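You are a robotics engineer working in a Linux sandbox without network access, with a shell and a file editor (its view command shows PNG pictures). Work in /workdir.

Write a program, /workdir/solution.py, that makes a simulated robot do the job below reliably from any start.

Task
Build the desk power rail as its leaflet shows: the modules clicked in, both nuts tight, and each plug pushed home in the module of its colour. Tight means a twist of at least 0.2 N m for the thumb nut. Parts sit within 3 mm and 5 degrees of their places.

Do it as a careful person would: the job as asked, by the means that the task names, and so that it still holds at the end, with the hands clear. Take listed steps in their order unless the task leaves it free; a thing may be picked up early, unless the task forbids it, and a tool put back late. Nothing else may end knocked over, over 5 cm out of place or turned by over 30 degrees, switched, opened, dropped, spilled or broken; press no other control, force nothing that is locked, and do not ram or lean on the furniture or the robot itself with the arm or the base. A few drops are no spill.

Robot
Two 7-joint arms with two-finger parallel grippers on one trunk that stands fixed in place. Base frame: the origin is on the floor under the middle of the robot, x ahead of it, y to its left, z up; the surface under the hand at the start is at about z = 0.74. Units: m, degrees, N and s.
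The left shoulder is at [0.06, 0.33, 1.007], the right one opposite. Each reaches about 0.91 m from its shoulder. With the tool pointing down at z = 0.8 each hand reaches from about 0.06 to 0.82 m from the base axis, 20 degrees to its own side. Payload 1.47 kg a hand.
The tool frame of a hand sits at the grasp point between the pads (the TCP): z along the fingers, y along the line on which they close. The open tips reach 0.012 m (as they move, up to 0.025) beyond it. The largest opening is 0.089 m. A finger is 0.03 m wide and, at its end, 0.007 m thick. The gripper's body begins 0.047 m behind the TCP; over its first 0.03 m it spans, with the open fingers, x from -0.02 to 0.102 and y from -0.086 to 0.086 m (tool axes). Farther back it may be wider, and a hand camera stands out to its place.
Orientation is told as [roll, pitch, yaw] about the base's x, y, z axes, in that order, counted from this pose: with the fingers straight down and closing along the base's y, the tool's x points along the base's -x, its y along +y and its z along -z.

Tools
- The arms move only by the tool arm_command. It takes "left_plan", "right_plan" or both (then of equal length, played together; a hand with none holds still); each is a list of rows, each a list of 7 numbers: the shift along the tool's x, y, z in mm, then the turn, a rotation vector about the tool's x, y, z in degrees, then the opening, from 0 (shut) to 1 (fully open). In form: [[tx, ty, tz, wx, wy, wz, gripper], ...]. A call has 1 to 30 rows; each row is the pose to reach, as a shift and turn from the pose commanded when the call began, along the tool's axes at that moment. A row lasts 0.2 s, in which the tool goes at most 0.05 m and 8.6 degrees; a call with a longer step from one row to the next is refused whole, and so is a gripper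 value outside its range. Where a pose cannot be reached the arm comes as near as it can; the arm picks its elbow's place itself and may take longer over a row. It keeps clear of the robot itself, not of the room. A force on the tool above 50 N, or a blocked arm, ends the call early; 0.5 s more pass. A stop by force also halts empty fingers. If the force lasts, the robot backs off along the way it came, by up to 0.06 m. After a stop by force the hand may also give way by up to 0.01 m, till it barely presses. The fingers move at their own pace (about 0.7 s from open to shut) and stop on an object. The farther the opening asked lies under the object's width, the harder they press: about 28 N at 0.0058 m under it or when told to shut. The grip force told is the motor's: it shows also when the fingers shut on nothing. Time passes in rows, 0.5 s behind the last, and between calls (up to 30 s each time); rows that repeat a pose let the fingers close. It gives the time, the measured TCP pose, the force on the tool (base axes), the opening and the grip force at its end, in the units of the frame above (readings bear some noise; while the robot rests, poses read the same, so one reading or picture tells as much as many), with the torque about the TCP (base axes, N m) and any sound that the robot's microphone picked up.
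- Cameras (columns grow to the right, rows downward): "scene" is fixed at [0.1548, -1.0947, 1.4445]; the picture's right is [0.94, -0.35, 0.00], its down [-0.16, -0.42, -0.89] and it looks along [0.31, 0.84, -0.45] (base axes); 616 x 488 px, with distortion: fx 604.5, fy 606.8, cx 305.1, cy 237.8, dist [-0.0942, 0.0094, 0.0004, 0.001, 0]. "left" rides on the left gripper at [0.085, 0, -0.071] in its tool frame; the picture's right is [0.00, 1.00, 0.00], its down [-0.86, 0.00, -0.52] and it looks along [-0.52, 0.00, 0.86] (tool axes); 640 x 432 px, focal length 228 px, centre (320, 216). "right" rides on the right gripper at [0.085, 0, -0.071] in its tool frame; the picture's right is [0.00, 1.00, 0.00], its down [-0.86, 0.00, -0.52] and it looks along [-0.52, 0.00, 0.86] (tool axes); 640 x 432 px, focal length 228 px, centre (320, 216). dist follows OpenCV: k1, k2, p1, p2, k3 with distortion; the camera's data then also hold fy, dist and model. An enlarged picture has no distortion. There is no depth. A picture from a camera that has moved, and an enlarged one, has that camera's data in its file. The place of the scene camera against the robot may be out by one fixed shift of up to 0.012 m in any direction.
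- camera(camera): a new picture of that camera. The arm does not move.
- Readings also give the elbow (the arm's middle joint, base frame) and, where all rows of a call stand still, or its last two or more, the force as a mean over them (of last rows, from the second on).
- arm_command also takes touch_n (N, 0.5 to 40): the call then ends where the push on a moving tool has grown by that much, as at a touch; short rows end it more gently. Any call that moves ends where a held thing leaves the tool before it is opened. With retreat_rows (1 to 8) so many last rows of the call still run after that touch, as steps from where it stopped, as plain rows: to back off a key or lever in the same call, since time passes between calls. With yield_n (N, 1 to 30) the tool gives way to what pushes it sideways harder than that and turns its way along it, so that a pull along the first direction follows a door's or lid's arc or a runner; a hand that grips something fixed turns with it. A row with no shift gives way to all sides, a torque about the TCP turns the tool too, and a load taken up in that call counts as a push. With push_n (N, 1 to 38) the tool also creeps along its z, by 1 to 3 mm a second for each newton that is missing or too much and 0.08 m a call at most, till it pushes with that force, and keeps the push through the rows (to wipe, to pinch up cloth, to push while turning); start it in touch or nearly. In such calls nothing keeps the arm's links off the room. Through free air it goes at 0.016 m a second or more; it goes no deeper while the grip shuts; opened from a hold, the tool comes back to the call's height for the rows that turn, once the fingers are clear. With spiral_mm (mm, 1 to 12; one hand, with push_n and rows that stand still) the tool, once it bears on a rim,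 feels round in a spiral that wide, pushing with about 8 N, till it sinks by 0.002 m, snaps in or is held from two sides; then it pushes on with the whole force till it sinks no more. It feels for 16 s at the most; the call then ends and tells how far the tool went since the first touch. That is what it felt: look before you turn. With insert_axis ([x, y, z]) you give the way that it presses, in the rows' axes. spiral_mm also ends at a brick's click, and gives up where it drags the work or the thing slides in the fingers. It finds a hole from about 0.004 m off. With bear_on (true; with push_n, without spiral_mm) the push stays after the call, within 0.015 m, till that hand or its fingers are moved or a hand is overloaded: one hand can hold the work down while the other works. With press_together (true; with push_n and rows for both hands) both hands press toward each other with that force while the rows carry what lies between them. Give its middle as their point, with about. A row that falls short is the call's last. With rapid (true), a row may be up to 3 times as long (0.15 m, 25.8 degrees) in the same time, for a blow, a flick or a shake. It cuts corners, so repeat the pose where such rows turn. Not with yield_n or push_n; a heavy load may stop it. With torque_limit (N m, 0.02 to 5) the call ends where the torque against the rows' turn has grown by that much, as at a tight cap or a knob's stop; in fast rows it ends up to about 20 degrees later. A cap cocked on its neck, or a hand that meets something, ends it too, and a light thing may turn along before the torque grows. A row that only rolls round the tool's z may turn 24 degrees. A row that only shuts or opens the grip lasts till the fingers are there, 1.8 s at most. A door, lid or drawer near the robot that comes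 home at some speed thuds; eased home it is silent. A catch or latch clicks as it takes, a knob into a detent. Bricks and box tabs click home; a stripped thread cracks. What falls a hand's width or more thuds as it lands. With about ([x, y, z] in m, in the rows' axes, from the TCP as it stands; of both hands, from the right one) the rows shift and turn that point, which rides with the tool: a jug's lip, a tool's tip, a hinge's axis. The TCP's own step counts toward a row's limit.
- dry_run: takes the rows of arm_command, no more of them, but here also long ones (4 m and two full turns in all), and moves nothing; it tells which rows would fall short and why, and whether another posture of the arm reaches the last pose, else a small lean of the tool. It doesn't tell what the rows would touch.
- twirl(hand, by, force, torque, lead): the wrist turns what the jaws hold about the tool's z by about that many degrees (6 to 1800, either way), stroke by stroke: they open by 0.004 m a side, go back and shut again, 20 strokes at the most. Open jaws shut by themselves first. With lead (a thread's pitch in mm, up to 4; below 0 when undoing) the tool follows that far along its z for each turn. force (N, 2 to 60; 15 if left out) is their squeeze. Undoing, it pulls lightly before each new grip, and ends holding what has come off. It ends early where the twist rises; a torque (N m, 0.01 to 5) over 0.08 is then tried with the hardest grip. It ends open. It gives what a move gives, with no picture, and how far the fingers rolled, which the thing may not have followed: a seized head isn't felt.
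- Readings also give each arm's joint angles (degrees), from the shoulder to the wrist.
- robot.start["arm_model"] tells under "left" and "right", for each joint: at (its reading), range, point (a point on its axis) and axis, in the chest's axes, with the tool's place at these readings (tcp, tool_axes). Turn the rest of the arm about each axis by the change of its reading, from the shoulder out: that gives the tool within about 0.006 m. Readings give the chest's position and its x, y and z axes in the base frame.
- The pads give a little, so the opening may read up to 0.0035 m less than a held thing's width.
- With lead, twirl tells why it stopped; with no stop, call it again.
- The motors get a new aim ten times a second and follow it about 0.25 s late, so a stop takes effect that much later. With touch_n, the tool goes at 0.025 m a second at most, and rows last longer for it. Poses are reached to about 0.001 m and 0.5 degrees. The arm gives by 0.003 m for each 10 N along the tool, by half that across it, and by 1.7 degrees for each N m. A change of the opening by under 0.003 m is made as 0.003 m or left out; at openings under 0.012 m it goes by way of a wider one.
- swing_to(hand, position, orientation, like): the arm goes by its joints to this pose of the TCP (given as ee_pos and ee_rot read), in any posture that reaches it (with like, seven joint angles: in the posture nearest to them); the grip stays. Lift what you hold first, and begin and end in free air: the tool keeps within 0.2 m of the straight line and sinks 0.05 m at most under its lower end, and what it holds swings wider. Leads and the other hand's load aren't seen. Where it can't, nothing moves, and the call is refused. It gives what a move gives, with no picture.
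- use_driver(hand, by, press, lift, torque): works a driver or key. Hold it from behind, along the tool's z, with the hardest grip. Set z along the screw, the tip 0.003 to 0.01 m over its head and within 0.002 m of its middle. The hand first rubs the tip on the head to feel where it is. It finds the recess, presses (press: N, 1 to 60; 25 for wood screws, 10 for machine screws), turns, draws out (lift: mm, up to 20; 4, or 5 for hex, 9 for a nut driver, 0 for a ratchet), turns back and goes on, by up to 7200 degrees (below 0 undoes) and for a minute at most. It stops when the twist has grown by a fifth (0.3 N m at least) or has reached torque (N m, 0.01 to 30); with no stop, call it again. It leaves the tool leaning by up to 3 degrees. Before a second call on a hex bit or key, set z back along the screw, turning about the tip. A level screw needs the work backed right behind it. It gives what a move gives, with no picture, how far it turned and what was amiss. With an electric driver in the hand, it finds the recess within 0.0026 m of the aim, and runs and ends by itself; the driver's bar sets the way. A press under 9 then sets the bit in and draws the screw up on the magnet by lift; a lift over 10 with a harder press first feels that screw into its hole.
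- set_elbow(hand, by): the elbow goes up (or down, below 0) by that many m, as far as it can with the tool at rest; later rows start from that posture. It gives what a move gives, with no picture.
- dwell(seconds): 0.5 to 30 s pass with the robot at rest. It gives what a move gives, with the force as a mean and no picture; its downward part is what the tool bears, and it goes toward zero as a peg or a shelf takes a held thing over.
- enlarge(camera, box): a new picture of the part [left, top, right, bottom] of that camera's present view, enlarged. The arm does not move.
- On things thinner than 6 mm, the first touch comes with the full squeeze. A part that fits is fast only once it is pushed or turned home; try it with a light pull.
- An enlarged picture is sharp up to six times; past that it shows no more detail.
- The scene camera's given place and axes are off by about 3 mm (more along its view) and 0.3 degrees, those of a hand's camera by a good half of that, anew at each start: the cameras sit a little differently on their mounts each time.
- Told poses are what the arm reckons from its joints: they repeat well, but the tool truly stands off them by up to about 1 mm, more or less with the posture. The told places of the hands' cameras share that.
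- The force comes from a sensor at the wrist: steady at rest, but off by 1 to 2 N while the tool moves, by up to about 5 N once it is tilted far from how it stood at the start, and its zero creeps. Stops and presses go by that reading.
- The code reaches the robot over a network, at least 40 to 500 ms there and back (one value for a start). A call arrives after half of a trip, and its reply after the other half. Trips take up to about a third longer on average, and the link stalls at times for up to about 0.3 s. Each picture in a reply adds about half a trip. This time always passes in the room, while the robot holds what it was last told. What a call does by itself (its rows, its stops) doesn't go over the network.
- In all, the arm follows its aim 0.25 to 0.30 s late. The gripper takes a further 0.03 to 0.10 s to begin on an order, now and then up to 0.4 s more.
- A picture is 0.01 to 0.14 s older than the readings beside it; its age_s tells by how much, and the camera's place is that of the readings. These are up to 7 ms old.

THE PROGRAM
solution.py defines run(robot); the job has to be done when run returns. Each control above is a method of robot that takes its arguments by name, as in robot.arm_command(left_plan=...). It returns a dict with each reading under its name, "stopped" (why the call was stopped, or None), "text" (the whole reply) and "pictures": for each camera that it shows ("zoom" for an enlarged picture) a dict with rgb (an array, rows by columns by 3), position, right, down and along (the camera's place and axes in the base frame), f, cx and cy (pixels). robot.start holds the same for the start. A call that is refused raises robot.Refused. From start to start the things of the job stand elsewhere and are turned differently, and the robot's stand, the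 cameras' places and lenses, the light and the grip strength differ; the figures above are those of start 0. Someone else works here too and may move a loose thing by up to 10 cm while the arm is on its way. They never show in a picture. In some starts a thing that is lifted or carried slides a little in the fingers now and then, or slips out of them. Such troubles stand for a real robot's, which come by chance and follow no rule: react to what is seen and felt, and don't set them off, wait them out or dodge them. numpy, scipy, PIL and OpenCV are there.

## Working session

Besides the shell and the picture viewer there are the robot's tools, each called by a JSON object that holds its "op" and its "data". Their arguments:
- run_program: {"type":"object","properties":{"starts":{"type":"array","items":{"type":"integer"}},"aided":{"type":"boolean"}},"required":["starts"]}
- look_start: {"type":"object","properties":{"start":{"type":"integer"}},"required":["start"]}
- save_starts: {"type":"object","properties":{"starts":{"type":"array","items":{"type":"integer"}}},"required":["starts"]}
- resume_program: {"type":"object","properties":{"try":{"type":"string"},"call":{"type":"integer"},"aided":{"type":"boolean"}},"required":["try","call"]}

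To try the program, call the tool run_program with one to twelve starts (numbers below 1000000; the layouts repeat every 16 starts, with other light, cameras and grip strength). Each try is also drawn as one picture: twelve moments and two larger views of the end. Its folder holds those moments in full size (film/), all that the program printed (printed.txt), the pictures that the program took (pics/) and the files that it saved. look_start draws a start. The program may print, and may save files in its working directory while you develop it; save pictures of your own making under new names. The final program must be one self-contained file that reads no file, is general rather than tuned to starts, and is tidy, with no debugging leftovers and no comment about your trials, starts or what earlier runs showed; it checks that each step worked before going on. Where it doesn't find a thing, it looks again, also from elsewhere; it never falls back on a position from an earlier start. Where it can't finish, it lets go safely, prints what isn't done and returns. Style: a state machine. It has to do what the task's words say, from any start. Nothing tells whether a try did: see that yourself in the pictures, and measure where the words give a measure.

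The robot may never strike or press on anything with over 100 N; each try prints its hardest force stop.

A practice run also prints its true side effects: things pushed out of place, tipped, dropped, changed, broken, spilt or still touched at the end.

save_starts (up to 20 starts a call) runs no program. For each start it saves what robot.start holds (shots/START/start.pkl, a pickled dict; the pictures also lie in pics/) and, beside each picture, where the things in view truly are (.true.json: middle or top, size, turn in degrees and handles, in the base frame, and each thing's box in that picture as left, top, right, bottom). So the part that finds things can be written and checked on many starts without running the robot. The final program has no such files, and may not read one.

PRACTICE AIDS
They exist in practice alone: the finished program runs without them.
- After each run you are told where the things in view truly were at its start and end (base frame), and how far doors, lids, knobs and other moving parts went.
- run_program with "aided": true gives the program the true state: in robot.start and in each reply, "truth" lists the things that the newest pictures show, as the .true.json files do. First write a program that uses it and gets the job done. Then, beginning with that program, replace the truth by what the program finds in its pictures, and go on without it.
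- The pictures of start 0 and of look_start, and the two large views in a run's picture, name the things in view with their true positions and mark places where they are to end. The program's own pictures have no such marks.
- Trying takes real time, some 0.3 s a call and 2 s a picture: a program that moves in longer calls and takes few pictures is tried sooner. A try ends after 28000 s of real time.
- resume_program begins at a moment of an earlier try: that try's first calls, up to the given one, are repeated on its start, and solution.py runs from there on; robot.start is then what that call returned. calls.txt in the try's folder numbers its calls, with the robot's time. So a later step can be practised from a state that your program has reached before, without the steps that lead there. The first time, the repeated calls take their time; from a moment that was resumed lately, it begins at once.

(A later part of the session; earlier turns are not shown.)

```bash
cd /workdir; cat > solution.py <<'E'
import numpy as np, cv2
def save(name, r, cam):
    p=r['pictures'][cam]
    cv2.imwrite(name+'.png', p['rgb'][:,:,::-1])
    print(name, {k:(v if k!='rgb' else v.shape) for k,v in p.items()})
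def run(robot):
    print(robot.start.keys())
    print(robot.start.get('truth'))
    # look at the leaflet with left hand
    r=robot.swing_to(hand='left', position=[0.55,0.08,1.08], orientation=[0,-20,0])
    print(r['text'])
    r=robot.camera(camera='left'); save('leaf_full',r,'left')
    print(r['text'])
    r=robot.enlarge(camera='left', box=[200,120,440,300]); save('leaf_zoom',r,'zoom')
    print(r['text'])
    r=robot.enlarge(camera='scene', box=[340,100,500,290]); save('leaf_zoom2',r,'zoom')
    print(r['text'])
E
```

```text
(no output)
```

{"op": "run_program", "data": {"starts": [0], "aided": true}}

```text
start 0: the program ran to its end; ended at 3 s after 4 calls; force stops 0; side effects: none; picture: runs/002_start0/film.png
truly, at the start (base frame, m): end block middle [0.526, -0.182, 0.769], turned 132.0 degrees; end block middle [0.743, -0.161, 0.769], turned 17.0 degrees; rail fascia middle [0.625, 0.065, 0.763], turned -90.0 degrees; switch module middle [0.688, 0.444, 0.774], turned 78.0 degrees; white socket module middle [0.605, 0.445, 0.772], turned 3.0 degrees; white socket module middle [0.705, 0.105, 0.772], turned -58.0 degrees; red socket module middle [0.462, 0.286, 0.772], turned -161.0 degrees; blank module middle [0.693, -0.339, 0.763], turned -90.0 degrees; usb module middle [0.43, -0.219, 0.759], turned -172.0 degrees; phone module middle [0.596, -0.378, 0.751], turned -3.0 degrees; network module middle [0.746, -0.322, 0.769], turned -105.0 degrees; audio module middle [0.592, -0.247, 0.769], turned 88.0 degrees; video module middle [0.522, -0.285, 0.769], turned 66.0 degrees; thumb nut middle [0.681, -0.211, 0.765], turned 28.0 degrees; thumb nut middle [0.755, -0.257, 0.765], turned 51.0 degrees; red charger middle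 [0.71, 0.365, 0.787], turned -90.0 degrees
truly, at the end (base frame, m): end block middle [0.526, -0.182, 0.769], turned 132.0 degrees; end block middle [0.743, -0.161, 0.769], turned 17.0 degrees; rail fascia middle [0.625, 0.065, 0.763], turned -90.0 degrees; switch module middle [0.688, 0.444, 0.774], turned 78.0 degrees; white socket module middle [0.605, 0.445, 0.772], turned 3.0 degrees; white socket module middle [0.705, 0.105, 0.772], turned -58.0 degrees; red socket module middle [0.462, 0.286, 0.772], turned -161.0 degrees; blank module middle [0.693, -0.339, 0.763], turned -90.0 degrees; usb module middle [0.43, -0.219, 0.759], turned -172.0 degrees; phone module middle [0.596, -0.378, 0.751], turned -3.0 degrees; network module middle [0.746, -0.322, 0.769], turned -105.0 degrees; audio module middle [0.592, -0.247, 0.769], turned 88.0 degrees; video module middle [0.522, -0.285, 0.769], turned 66.0 degrees; thumb nut middle [0.681, -0.211, 0.765], turned 28.0 degrees; thumb nut middle [0.755, -0.257, 0.765], turned 51.0 degrees; red charger middle [0.71, 0.365, 0.787], turned -90.0 degrees
op_z': [0.74, 0.762]}, {'name': 'network module', 'centre': [0.746, -0.322, 0.769], 'size': [0.022, 0.045, 0.028], 'yaw': -105.0, 'tilt': 90, 'foot_top_z': [0.758, 0.78]}, {'name': 'audio module', 'centre': [0.592, -0.247, 0.769], 'size': [0.022, 0.045, 0.028], 'yaw': 88.0, 'tilt': 90, 'foot_top_z': [0.758, 0.78]}, {'name': 'video module', 'centre': [0.522, -0.285, 0.769], 'size': [0.022, 0.045, 0.028], 'yaw': 66.0, 'tilt': 90, 'foot_top_z': [0.758, 0.78]}, {'name': 'thumb nut', 'centre': [0.681, -0.211, 0.765], 'size': [0.026, 0.025, 0.015], 'yaw': 28.0, 'tilt': 0, 'foot_top_z': [0.758, 0.773]}, {'name': 'thumb nut', 'centre': [0.755, -0.257, 0.765], 'size': [0.026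, 0.025, 0.015], 'yaw': 51.0, 'tilt': 0, 'foot_top_z': [0.758, 0.773]}, {'name': 'red charger', 'centre': [0.71, 0.365, 0.787], 'size': [0.024, 0.036, 0.05], 'yaw': -90.0, 'tilt': 0, 'foot_top_z': [0.762, 0.812]}]
time: 2.4
left_ee_pos: [0.5497, 0.0804, 1.0807]
left_ee_rot: [0.2, -20.1, -0.1]
left_contact_force: [-0.1, -0.1, 0.0]
left_moment: [0.01, -0.02, 0.0]
left_finger_gap: 0.0888
left_gripper_force: 0.0
left_joint angles: [46.4, 0.0, -15.7, 104.2, -12.0, 59.0, -144.6]
left_elbow: [0.105, 0.3028, 1.3001]
right_ee_pos: [0.3785, -0.1025, 1.0952]
right_ee_rot: [-0.3, 0.1, -0.1]
right_contact_force: [-0.2, 0.0, 0.0]
right_moment: [0.01, -0.03, 0.01]
right_finger_gap: 0.0888
right_gripper_force: 0.0
right_joint angles: [51.4, -17.0, -13.2, 112.7, -4.0, 84.1, -140.7]
right_elbow: [0.046, -0.3659, 1.3019]
chest position: [-0.0001, 0.0001, 1.0071]
chest axes: [[1.0, 0.0, 0.0], [0.0, 1.0, 0.0], [0.0, 0.0, 1.0]]
leaf_full {'position': array([0.4457, 0.0814, 1.1177]), 'right': array([-4.0e-04,  1.0e+00,  2.1e-03]), 'down': array([ 0.6269, -0.0014,  0.7791]), 'along': array([ 0.7791,  0.0016, -0.6269]), 'f': 228.0, 'cx': 320.0, 'cy': 216.0, 'age_s': 0.099, 'rgb': (432, 640, 3)}
taken
leaf_zoom {'position': array([0.4457, 0.0814, 1.1178]), 'right': array([-5.0e-04,  1.0e+00,  2.1e-03]), 'down': array([ 0.6269, -0.0012,  0.7792]), 'along': array([ 0.7792,  0.0017, -0.6269]), 'f': 547.1, 'cx': 320.0, 'cy': 230.4, 'age_s': 0.096, 'rgb': (432, 640, 3)}
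2.40 times; it has an f, cx and cy of its own
leaf_zoom2 {'position': array([ 0.1548, -1.0947,  1.4445]), 'right': array([ 0.9381, -0.3463,  0.    ]), 'down': array([-0.1569, -0.425 , -0.8915]), 'along': array([ 0.3087,  0.8363, -0.453 ]), 'f': 1537.0, 'cx': 12.3, 'cy': 354.2, 'age_s': 0.088, 'rgb': (488, 616, 3)}
2.54 times; it has an f, cx and cy of its own
```

```bash
cd /workdir; ls -R runs; cat runs/002_start0/calls.txt; head -c 1500 runs/002_start0/printed.txt
```

```text
runs:
002_start0

runs/002_start0:
calls.txt
film
film.png
leaf_full.png
leaf_zoom.png
leaf_zoom2.png
pics
printed.txt
solution.py

runs/002_start0/film:
00_0s.png
01_0s.png
02_0s.png
03_0s.png
04_0s.png
05_0s.png
06_3s.png
07_3s.png
08_3s.png
09_3s.png
10_3s.png
11_3s.png

runs/002_start0/pics:
000_left.json
000_left.png
000_right.json
000_right.png
000_scene.json
000_scene.png
002_left.json
002_left.png
003_zoom.json
003_zoom.png
004_zoom.json
004_zoom.png
1 2.4 s swing_to
2 2.5 s camera
3 2.7 s enlarge
4 3.0 s enlarge
dict_keys(['stopped', 'text', 'time', 'left_ee_pos', 'left_ee_rot', 'left_contact_force', 'left_moment', 'left_finger_gap', 'left_gripper_force', 'left_joint angles', 'left_elbow', 'right_ee_pos', 'right_ee_rot', 'right_contact_force', 'right_moment', 'right_finger_gap', 'right_gripper_force', 'right_joint angles', 'right_elbow', 'chest position', 'chest axes', 'truth', 'pictures', 'arm_model'])
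[{'name': 'end block', 'centre': [0.526, -0.182, 0.769], 'size': [0.034, 0.045, 0.022], 'yaw': 132.0, 'tilt': 0, 'foot_top_z': [0.758, 0.78]}, {'name': 'end block', 'centre': [0.743, -0.161, 0.769], 'size': [0.034, 0.045, 0.022], 'yaw': 17.0, 'tilt': 0, 'foot_top_z': [0.758, 0.78]}, {'name': 'rail fascia', 'centre': [0.625, 0.065, 0.763], 'size': [0.4, 0.052, 0.011], 'yaw': -90.0, 'tilt': 0, 'foot_top_z': [0.758, 0.769]}, {'name': 'switch module', 'centre': [0.688, 0.444, 0.774], 'size': [0.045, 0.045, 0.032], 'yaw': 78.0, 'tilt': 0, 'foot_top_z': [0.758, 0.79]}, {'name': 'white socket module', 'centre': [0.605, 0.445, 0.772], 'size': [0.045, 0.045, 0.028], 'yaw': 3.0, 'tilt': 0, 'foot_top_z': [0.758, 0.786]}, {'name': 'white socket module', 'centre': [0.705, 0.105, 0.772], 'size': [0.045, 0.045, 0.028], 'yaw': -58.0, 'tilt': 0, 'foot_top_z': [0.758, 0.786]}, {'name': 'red socket module', 'centre': [0.462, 0.286, 0.772], 'size': [0.045, 0.045, 0.028], 'yaw': -161.0, 'tilt': 0, 'foot_top_z': [0.758, 0.786]}, {'name': 'blank module', 'centre': [0.693, -0.339, 0.763], 'size': [0.022, 0.0
```

View /workdir/runs/002_start0/film.png

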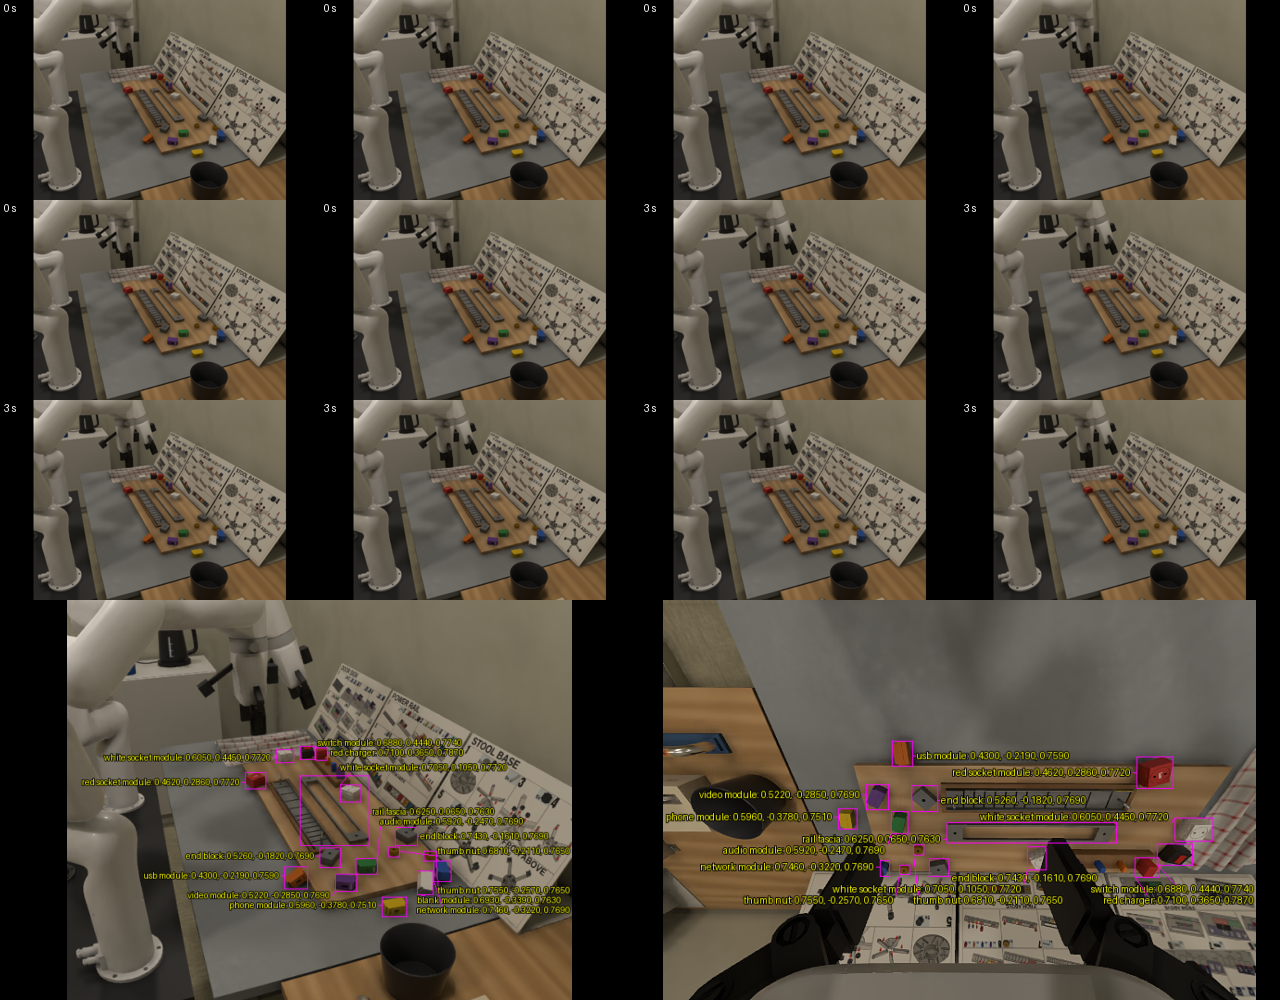

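View /workdir/runs/002_start0/leaf_full.png

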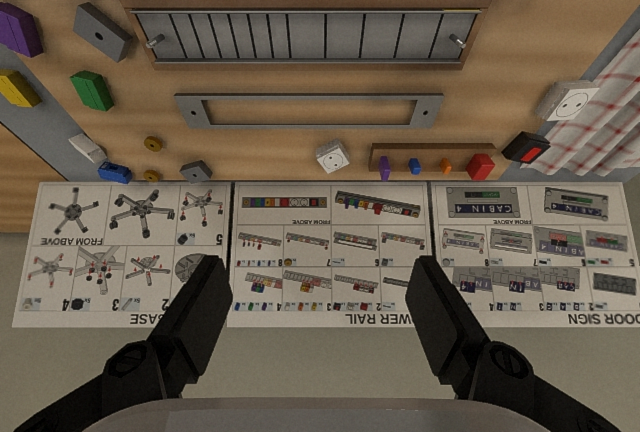

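View /workdir/runs/002_start0/leaf_zoom.png

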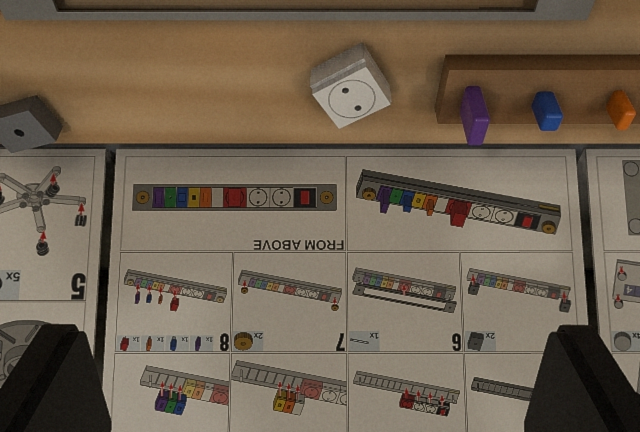

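```bash
cd /workdir; cat > solution.py <<'E'
import numpy as np, cv2
def save(name, r, cam):
    p=r['pictures'][cam]
    cv2.imwrite(name+'.png', p['rgb'][::-1,::-1,::-1])
def run(robot):
    r=robot.swing_to(hand='left', position=[0.70,0.065,1.05], orientation=[0,-40,0])
    r=robot.camera(camera='left'); save('leaf_full',r,'left')
    for j in range(4):
        for i in range(4):
            x=100+i*107; y=j*72
            r=robot.enlarge(camera='left', box=[x,y,x+107,y+72]); save(f'lz_{j}_{i}',r,'zoom')
E
```

```text
(no output)
```

{"op": "run_program", "data": {"starts": [0]}}

```text
start 0: the program ran to its end; ended at 6 s after 18 calls; force stops 0; side effects: none; picture: runs/003_start0/film.png
truly, at the start (base frame, m): end block middle [0.526, -0.182, 0.769], turned 132.0 degrees; end block middle [0.743, -0.161, 0.769], turned 17.0 degrees; rail fascia middle [0.625, 0.065, 0.763], turned -90.0 degrees; switch module middle [0.688, 0.444, 0.774], turned 78.0 degrees; white socket module middle [0.605, 0.445, 0.772], turned 3.0 degrees; white socket module middle [0.705, 0.105, 0.772], turned -58.0 degrees; red socket module middle [0.462, 0.286, 0.772], turned -161.0 degrees; blank module middle [0.693, -0.339, 0.763], turned -90.0 degrees; usb module middle [0.43, -0.219, 0.759], turned -172.0 degrees; phone module middle [0.596, -0.378, 0.751], turned -3.0 degrees; network module middle [0.746, -0.322, 0.769], turned -105.0 degrees; audio module middle [0.592, -0.247, 0.769], turned 88.0 degrees; video module middle [0.522, -0.285, 0.769], turned 66.0 degrees; thumb nut middle [0.681, -0.211, 0.765], turned 28.0 degrees; thumb nut middle [0.755, -0.257, 0.765], turned 51.0 degrees; red charger middle [0.71, 0.365, 0.787], turned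 -90.0 degrees
truly, at the end (base frame, m): end block middle [0.526, -0.182, 0.769], turned 132.0 degrees; end block middle [0.743, -0.161, 0.769], turned 17.0 degrees; rail fascia middle [0.625, 0.065, 0.763], turned -90.0 degrees; switch module middle [0.688, 0.444, 0.774], turned 78.0 degrees; white socket module middle [0.605, 0.445, 0.772], turned 3.0 degrees; white socket module middle [0.705, 0.105, 0.772], turned -58.0 degrees; red socket module middle [0.462, 0.286, 0.772], turned -161.0 degrees; blank module middle [0.693, -0.339, 0.763], turned -90.0 degrees; usb module middle [0.43, -0.219, 0.759], turned -172.0 degrees; phone module middle [0.596, -0.378, 0.751], turned -3.0 degrees; network module middle [0.746, -0.322, 0.769], turned -105.0 degrees; audio module middle [0.592, -0.247, 0.769], turned 88.0 degrees; video module middle [0.522, -0.285, 0.769], turned 66.0 degrees; thumb nut middle [0.681, -0.211, 0.765], turned 28.0 degrees; thumb nut middle [0.755, -0.257, 0.765], turned 51.0 degrees; red charger middle [0.71, 0.365, 0.787], turned -90.0 degrees
```

```bash
cd /workdir; python3 -c "
import cv2, numpy as np
rows=[np.hstack([cv2.imread(f'runs/003_start0/lz_{j}_{i}.png') for i in range(3,-1,-1)]) for j in range(3,-1,-1)]
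im=np.vstack(rows); print(im.shape)
cv2.imwrite('view/leaf_big.png',im)
cv2.imwrite('view/leaf_small.png',cv2.resize(im,None,fx=0.6,fy=0.6,interpolation=cv2.INTER_AREA))
"
```

```text
(1728, 2560, 3)
```

View /workdir/view/leaf_small.png

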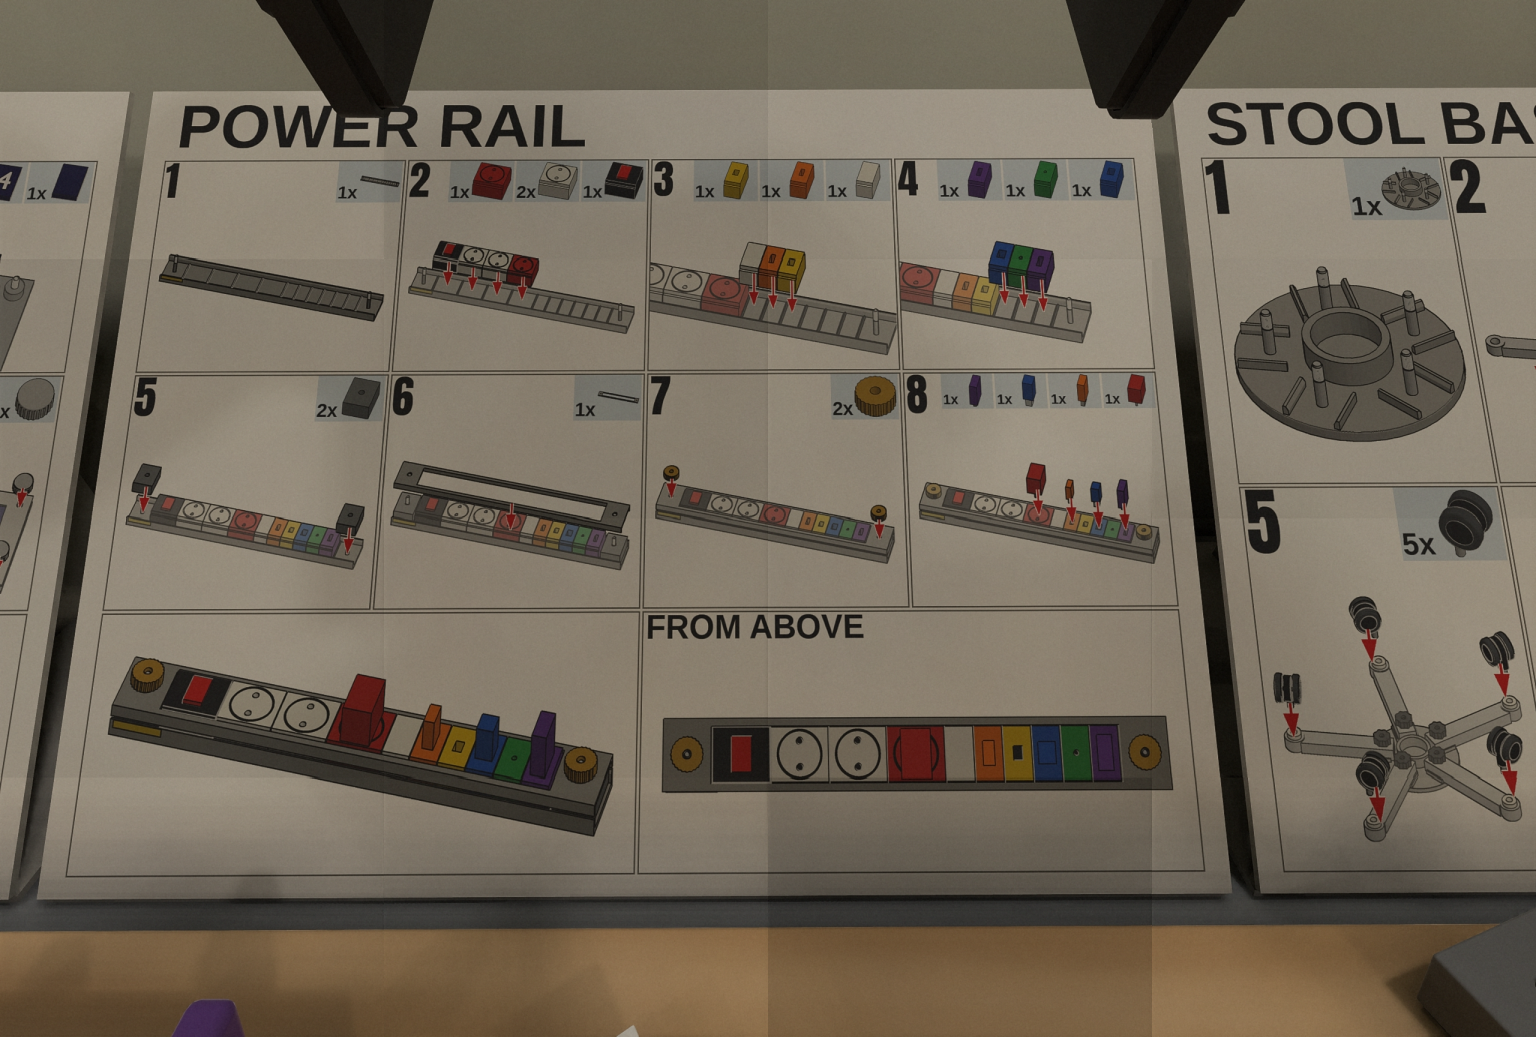

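```bash
cd /workdir; python3 -c "
import cv2, numpy as np
im=cv2.imread('view/leaf_big.png')
def g(a): return np.clip(a.astype(float)*1.6,0,255).astype('uint8')
cv2.imwrite('view/leaf_a.png',g(im[1020:1460,130:2020]))
cv2.imwrite('view/leaf_b.png',g(cv2.resize(im[260:1020,160:1100],None,fx=1.6,fy=1.6,interpolation=cv2.INTER_CUBIC)))
cv2.imwrite('view/leaf_c.png',g(cv2.resize(im[260:1020,1060:2000],None,fx=1.6,fy=1.6,interpolation=cv2.INTER_CUBIC)))
"
```

```text
(no output)
```

View /workdir/view/leaf_a.png

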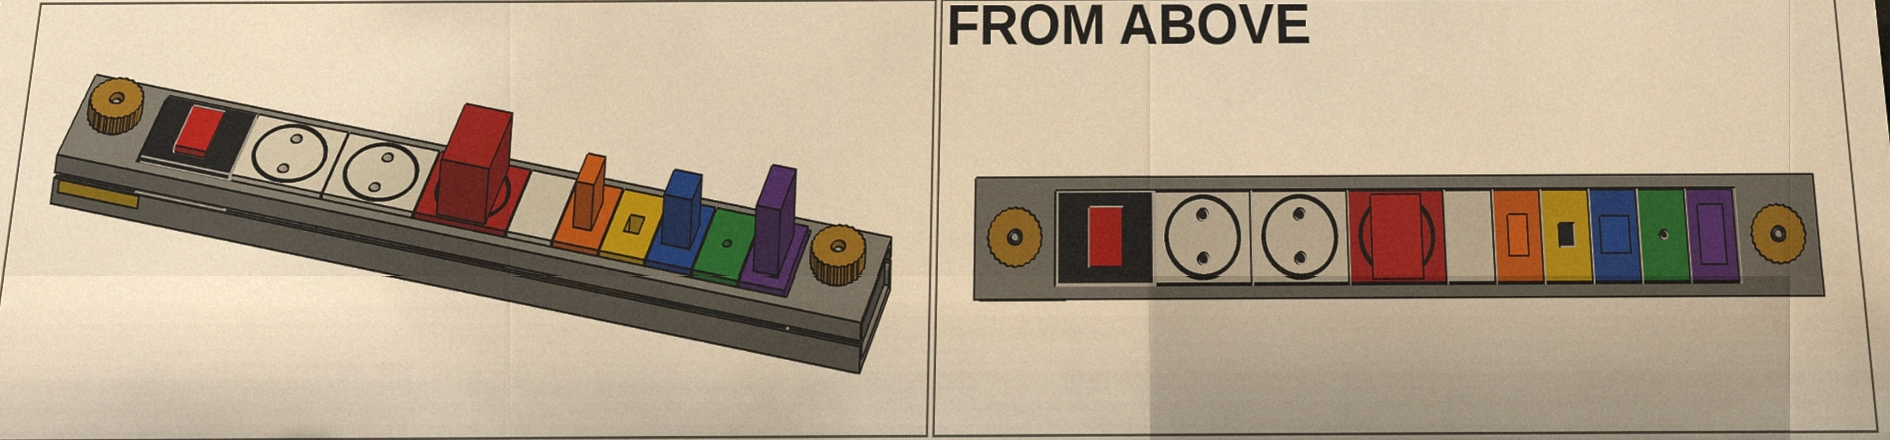

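View /workdir/view/leaf_b.png

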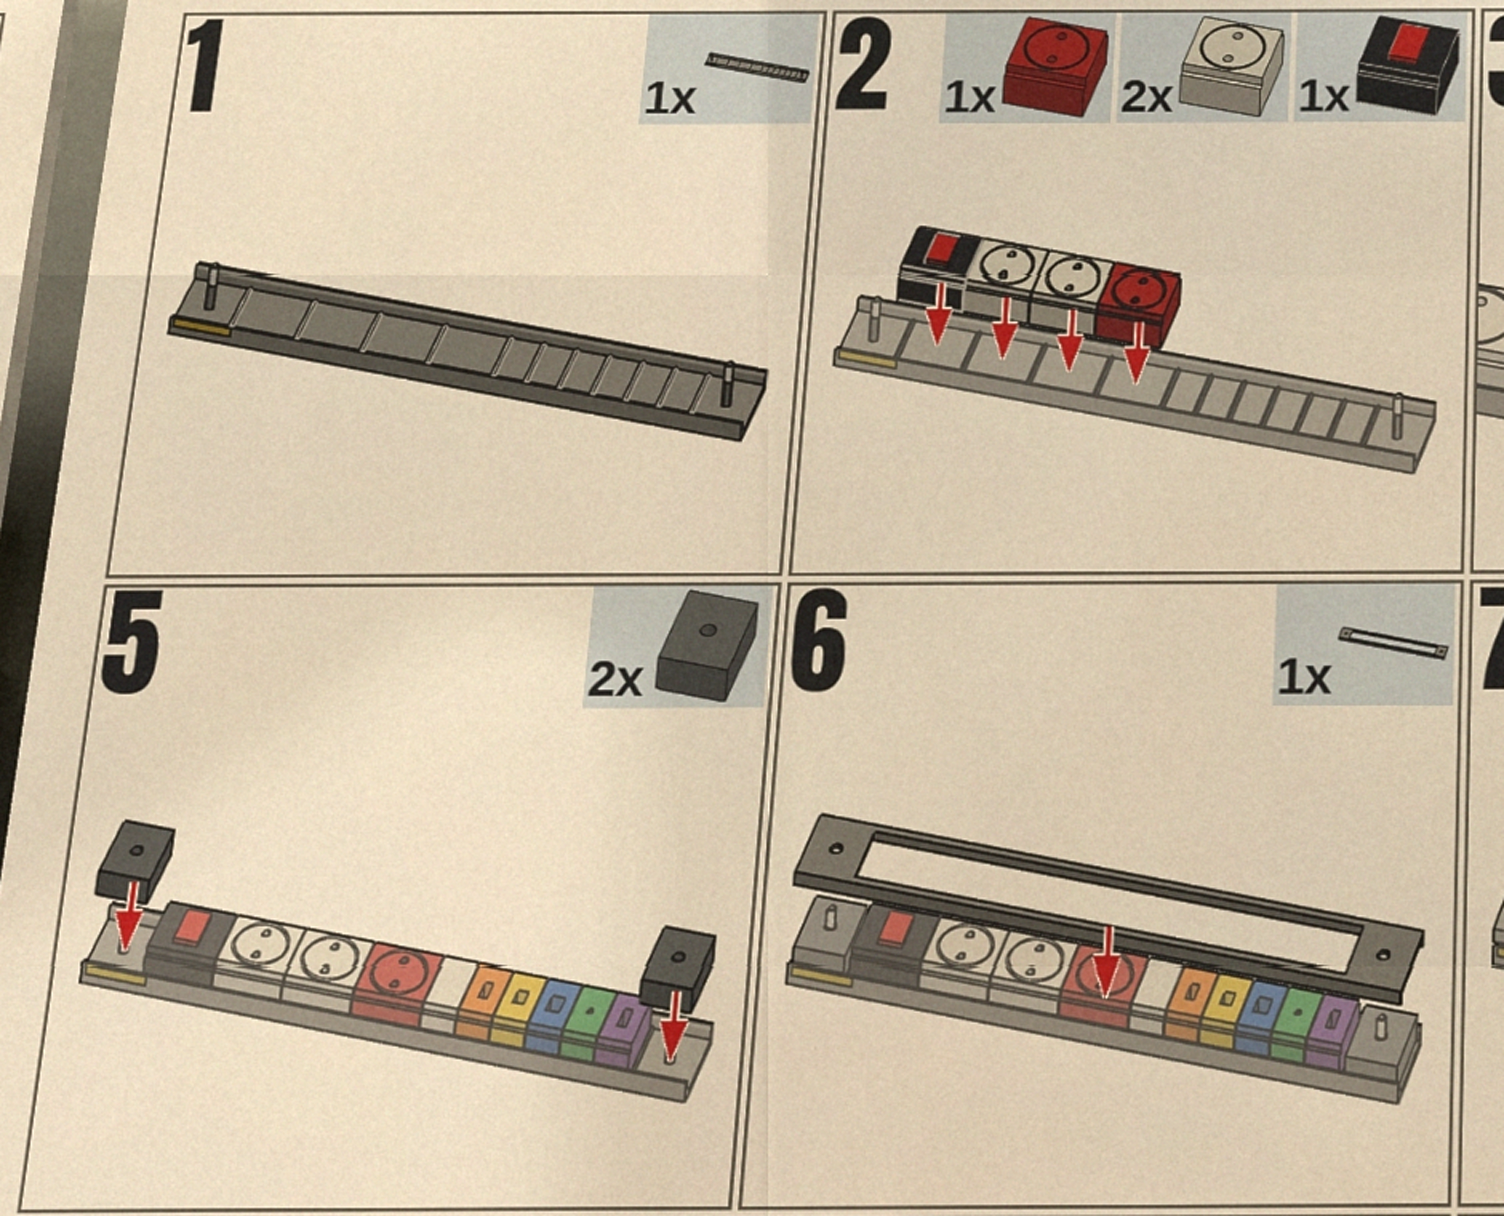

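View /workdir/view/leaf_c.png

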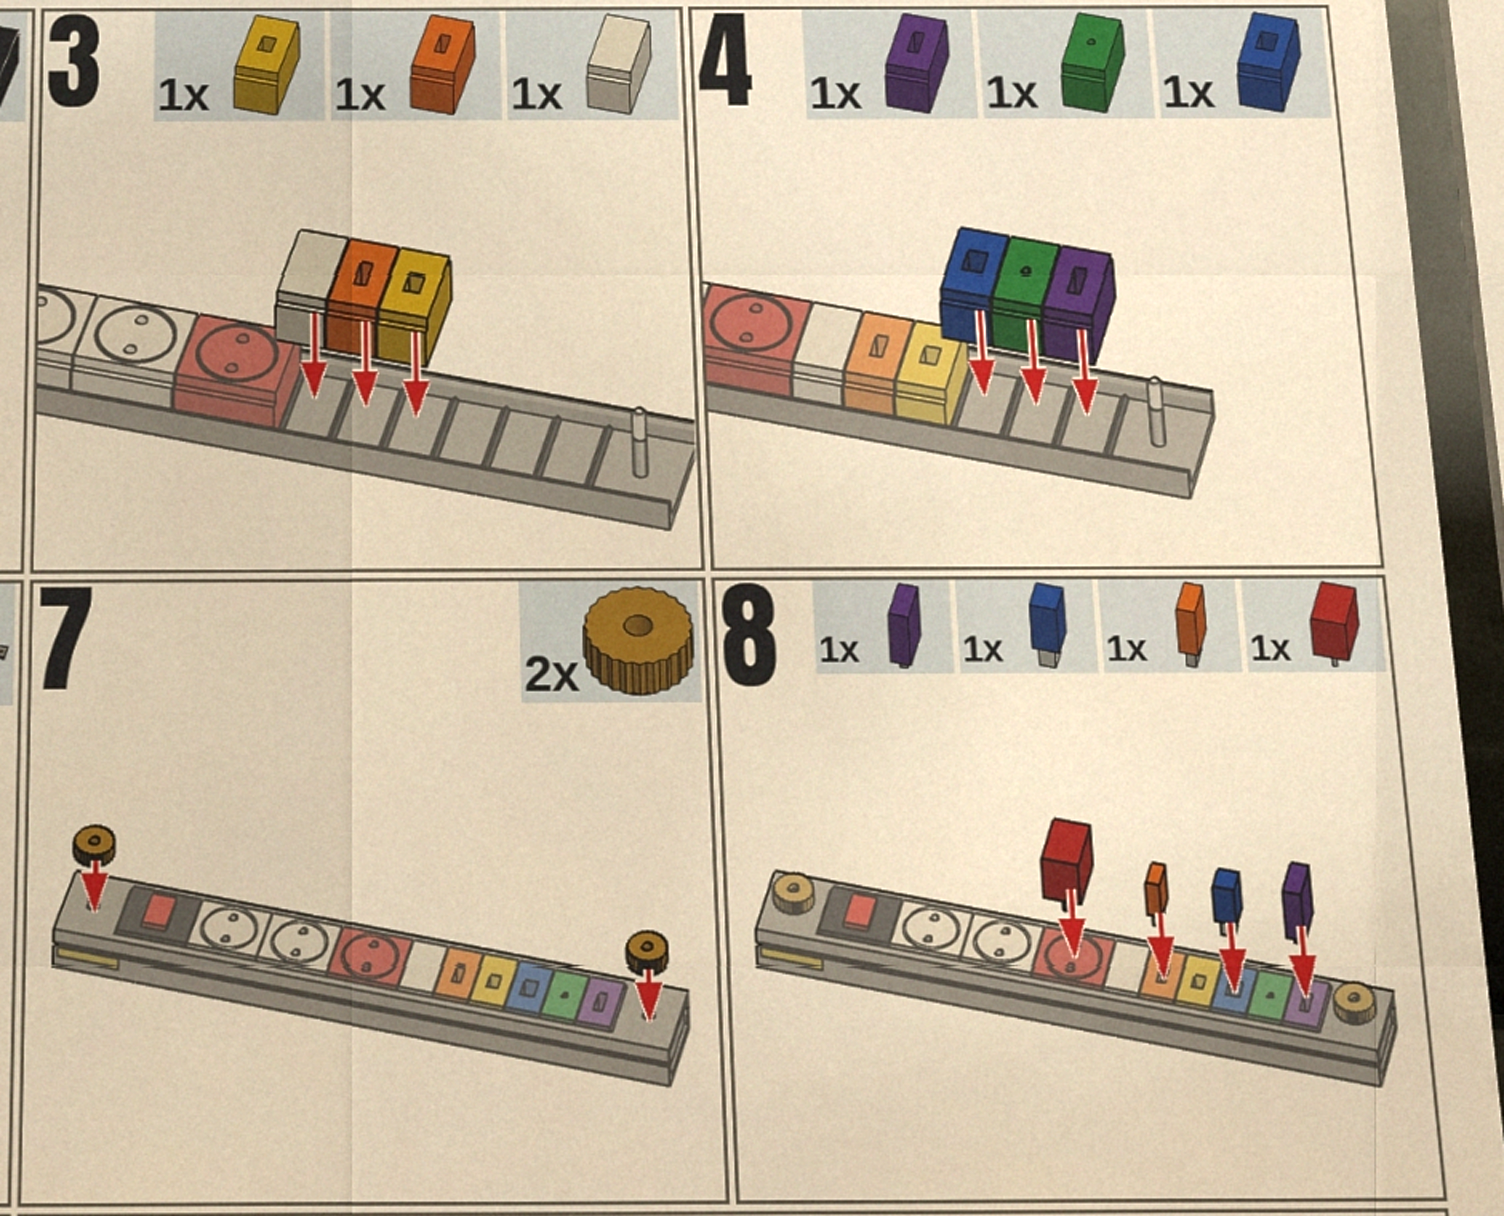

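```bash
cd /workdir; mkdir -p dev; cat > dev/base.py <<'E'
import numpy as np, cv2, time, pickle
from scipy.spatial.transform import Rotation as Rot
R0=np.diag([-1.,1,-1])
def R_of(rpy): return Rot.from_euler('xyz',rpy,degrees=True).as_matrix()@R0
def rpy_of(R): return Rot.from_matrix(R@R0).as_euler('xyz',degrees=True)
CAM=np.array([0.085,0,-0.071])
class B:
    def __init__(s,robot):
        s.r=robot; s.last=robot.start; s.n=0; s.g={'left':1.0,'right':1.0}
    def pose(s,h): return np.array(s.last[h+'_ee_pos']),R_of(s.last[h+'_ee_rot'])
    def call(s,name,**k):
        t=time.time(); r=getattr(s.r,name)(**k)
        if 'left_ee_pos' in r: s.last=r
        s.dt=time.time()-t
        return r
    def go(s,h,p,R=None,g=None,step=0.04,astep=7,hold=0,**k):
        while True:
            p0,Rc=s.pose(h)
            Rt=Rc if R is None else R
            d=Rc.T@(np.array(p)-p0); w=Rot.from_matrix(Rc.T@Rt).as_rotvec(degrees=True)
            n=max(1,int(np.ceil(max(np.linalg.norm(d)/step,np.linalg.norm(w)/astep))))
            if g is not None: s.g[h]=g
            m=min(n,30-hold)
            rows=[list(d*1000*i/n)+list(w*i/n)+[s.g[h]] for i in range(1,m+1)]
            rows+= [rows[-1]]*hold
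            r=s.call('arm_command',**{h+'_plan':[[float(x) for x in q] for q in rows]},**k)
            if m==n or r['stopped']: return r
    def show(s,h,tag=''):
        r=s.last
        print(tag,'t',r['time'],'pos',r[h+'_ee_pos'],r[h+'_ee_rot'],'F',r[h+'_contact_force'],'M',r[h+'_moment'],'gap',r[h+'_finger_gap'],r[h+'_gripper_force'],'stop',r['stopped'],[l for l in r['text'].split('\n') if not l.startswith(('left_','right_','time','chest'))],'dt %.1f'%s.dt, list(r.get('pictures',{})))
    def save(s,name,p):
        cv2.imwrite(name+'.png',p['rgb'][:,:,::-1])
        pickle.dump(p,open(name+'.pkl','wb'))
    def pic(s,h,name=None):
        p=s.call('camera',camera=h)['pictures'][h]
        if name: s.save(name,p)
        return p
    def zoom(s,h,pt,z,name=None):
        p0,R=s.pose(h); c=p0+R@CAM
        ax=np.array([[0,1,0],[-0.8563,0,-0.5165],[-0.5165,0,0.8563]])@R.T
        q=ax@(np.array(pt)-c); u=320+228*q[0]/q[2]; v=216+228*q[1]/q[2]
        w,hh=320/z,216/z
        u=np.clip(u,w,640-w); v=np.clip(v,hh,432-hh)
        p=s.call('enlarge',camera=h,box=[float(u-w),float(v-hh),float(u+w),float(v+hh)])['pictures']['zoom']
        if name: s.save(name,p)
        return p
    def view(s,h,pt,dist,rpy,v=170):
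        R=R_of(rpy)
        ax=np.array([[0,1,0],[-0.8563,0,-0.5165],[-0.5165,0,0.8563]])@R.T
        d=ax[2]+ax[1]*(v-216)/228; d/=np.linalg.norm(d)
        return s.go(h,np.array(pt)-d*dist-R@CAM,R)
E
cat > dev/e1.py <<'E'
def run(robot):
    b=B(robot)
    b.go('left',[0.40,0.40,1.05]); b.show('left')
    def shot(h,pt,rpy,name,dist=0.2,z=4):
        b.view(h,pt,dist,rpy); b.show(h,name); b.zoom(h,pt,z,name); print('zoom dt',b.dt)
    shot('right',[0.54,-0.1,0.765],[0,0,0],'rail_r',z=3)
    b.pic('right','rail_r_full'); print('pic dt',b.dt)
    shot('right',[0.54,-0.1,0.765],[0,20,0],'rail_r_top',z=3)
    shot('right',[0.54,-0.1,0.765],[0,-15,70],'rail_r_end',z=4)
    shot('right',[0.625,-0.1,0.765],[0,-15,70],'fascia_end',z=4)
    shot('right',[0.681,-0.211,0.765],[0,-10,0],'nut',z=6)
    shot('right',[0.522,-0.285,0.769],[0,-10,0],'video',z=5)
    shot('right',[0.592,-0.247,0.769],[0,-10,0],'audio',z=5)
    shot('right',[0.526,-0.182,0.769],[0,-10,0],'endblock',z=5)
    shot('right',[0.596,-0.378,0.751],[0,-10,30],'phone',z=5)
    b.go('right',[0.4,-0.35,1.05],R0)
    shot('left',[0.54,0.22,0.765],[0,0,0],'rail_l',z=3)
    shot('left',[0.462,0.286,0.772],[0,-10,0],'red',z=4)
    shot('left',[0.605,0.445,0.772],[0,-10,0],'white',z=4)
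    shot('left',[0.688,0.444,0.774],[0,-10,0],'switch',z=4)
    shot('left',[0.71,0.34,0.785],[0,-20,0],'plugs1',z=3)
    shot('left',[0.71,0.23,0.785],[0,-20,0],'plugs2',z=3)
E
cat dev/base.py dev/e1.py > solution.py
```

```text
(no output)
```

{"op": "run_program", "data": {"starts": [0]}}

```text
start 0: the program ran to its end; ended at 36 s after 33 calls; force stops 0; side effects: none; picture: runs/004_start0/film.png
truly, at the start (base frame, m): end block middle [0.526, -0.182, 0.769], turned 132.0 degrees; end block middle [0.743, -0.161, 0.769], turned 17.0 degrees; rail fascia middle [0.625, 0.065, 0.763], turned -90.0 degrees; switch module middle [0.688, 0.444, 0.774], turned 78.0 degrees; white socket module middle [0.605, 0.445, 0.772], turned 3.0 degrees; white socket module middle [0.705, 0.105, 0.772], turned -58.0 degrees; red socket module middle [0.462, 0.286, 0.772], turned -161.0 degrees; blank module middle [0.693, -0.339, 0.763], turned -90.0 degrees; usb module middle [0.43, -0.219, 0.759], turned -172.0 degrees; phone module middle [0.596, -0.378, 0.751], turned -3.0 degrees; network module middle [0.746, -0.322, 0.769], turned -105.0 degrees; audio module middle [0.592, -0.247, 0.769], turned 88.0 degrees; video module middle [0.522, -0.285, 0.769], turned 66.0 degrees; thumb nut middle [0.681, -0.211, 0.765], turned 28.0 degrees; thumb nut middle [0.755, -0.257, 0.765], turned 51.0 degrees; red charger middle [0.71, 0.365, 0.787], turned -90.0 degrees
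truly, at the end (base frame, m): end block middle [0.526, -0.182, 0.769], turned 132.0 degrees; end block middle [0.743, -0.161, 0.769], turned 17.0 degrees; rail fascia middle [0.625, 0.065, 0.763], turned -90.0 degrees; switch module middle [0.688, 0.444, 0.774], turned 78.0 degrees; white socket module middle [0.605, 0.445, 0.772], turned 3.0 degrees; white socket module middle [0.705, 0.105, 0.772], turned -58.0 degrees; red socket module middle [0.462, 0.286, 0.772], turned -161.0 degrees; blank module middle [0.693, -0.339, 0.763], turned -90.0 degrees; usb module middle [0.43, -0.219, 0.759], turned -172.0 degrees; phone module middle [0.596, -0.378, 0.751], turned -3.0 degrees; network module middle [0.746, -0.322, 0.769], turned -105.0 degrees; audio module middle [0.592, -0.247, 0.769], turned 88.0 degrees; video module middle [0.522, -0.285, 0.769], turned 66.0 degrees; thumb nut middle [0.681, -0.211, 0.765], turned 28.0 degrees; thumb nut middle [0.755, -0.257, 0.765], turned 51.0 degrees; red charger middle [0.71, 0.365, 0.787], turned -90.0 degrees
 0.8835] [0.1, -9.9, -0.2] F [0.2, 0.3, -0.3] M [-0.04, 0.02, 0.0] gap 0.0888 0.0 stop None ["right joints allow a turn about the tool's z of: [310.0, -40.0]"] dt 1.8 []
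zoom dt 0.44640231132507324
video t 17.2 pos [0.519, -0.2858, 0.888] [-0.1, -10.1, 0.4] F [0.0, -0.3, -0.1] M [0.04, 0.0, 0.01] gap 0.0888 0.0 stop None ["right joints allow a turn about the tool's z of: [300.0, -50.0]"] dt 1.2 []
zoom dt 0.6967079639434814
audio t 18.8 pos [0.5894, -0.247, 0.8871] [0.0, -9.8, -0.1] F [-0.1, 0.2, 0.2] M [-0.02, -0.01, 0.0] gap 0.0888 0.0 stop None ["right joints allow a turn about the tool's z of: [300.0, -50.0]"] dt 0.9 []
zoom dt 0.4249739646911621
endblock t 20.2 pos [0.5227, -0.1819, 0.8878] [0.0, -10.2, -0.1] F [0.5, -0.2, 0.5] M [0.03, 0.05, 0.0] gap 0.0888 0.0 stop None ["right joints allow a turn about the tool's z of: [290.0, -60.0]"] dt 0.9 []
zoom dt 0.46584606170654297
phone t 22.3 pos [0.5939, -0.3791, 0.8692] [0.3, -9.8, 30.5] F [-0.1, 0.2, 0.0] M [0.01, 0.02, 0.0] gap 0.0888 0.0 stop None ["right joints allow a turn about the tool's z of: [350.0, 0.0]"] dt 1.4 []
zoom dt 0.7930219173431396
rail_l t 27.6 pos [0.5571, 0.2215, 0.8823] [0.1, 0.0, 0.0] F [0.1, 0.0, 0.1] M [-0.01, 0.01, 0.0] gap 0.0888 0.1 stop None ["left joints allow a turn about the tool's z of: [50.0, -340.0]"] dt 1.8 []
zoom dt 0.7097413539886475
red t 29.1 pos [0.4591, 0.2851, 0.891] [0.0, -10.5, 0.0] F [0.4, 0.0, 0.3] M [-0.01, 0.07, 0.01] gap 0.0888 0.1 stop None ["left joints allow a turn about the tool's z of: [50.0, -340.0]"] dt 0.9 []
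zoom dt 0.5428731441497803
white t 31.2 pos [0.602, 0.4456, 0.889] [-0.4, -9.5, -0.1] F [0.1, -0.3, 0.2] M [0.04, 0.0, 0.02] gap 0.0888 0.0 stop None ["left joints allow a turn about the tool's z of: [20.0, -360.0]"] dt 1.4 []
zoom dt 0.5276689529418945
switch t 32.8 pos [0.6854, 0.4433, 0.8921] [0.2, -9.7, -0.1] F [-0.1, -0.2, -0.1] M [0.02, -0.02, 0.01] gap 0.0888 0.1 stop None ["left joints allow a turn about the tool's z of: [20.0, -360.0]"] dt 0.9 []
zoom dt 0.6778395175933838
plugs1 t 34.2 pos [0.6862, 0.3409, 0.9014] [0.2, -20.3, 0.0] F [-0.6, 0.1, 0.1] M [-0.01, -0.08, -0.01] gap 0.0888 0.2 stop None ["left joints allow a turn about the tool's z of: [30.0, -350.0]"] dt 0.9 []
zoom dt 0.4691612720489502
plugs2 t 35.9 pos [0.6865, 0.2297, 0.9019] [0.0, -20.2, 0.0] F [-0.5, -0.4, 0.5] M [0.05, -0.05, 0.02] gap 0.0888 0.0 stop None ["left joints allow a turn about the tool's z of: [40.0, -330.0]"] dt 1.0 []
zoom dt 0.4666914939880371
```

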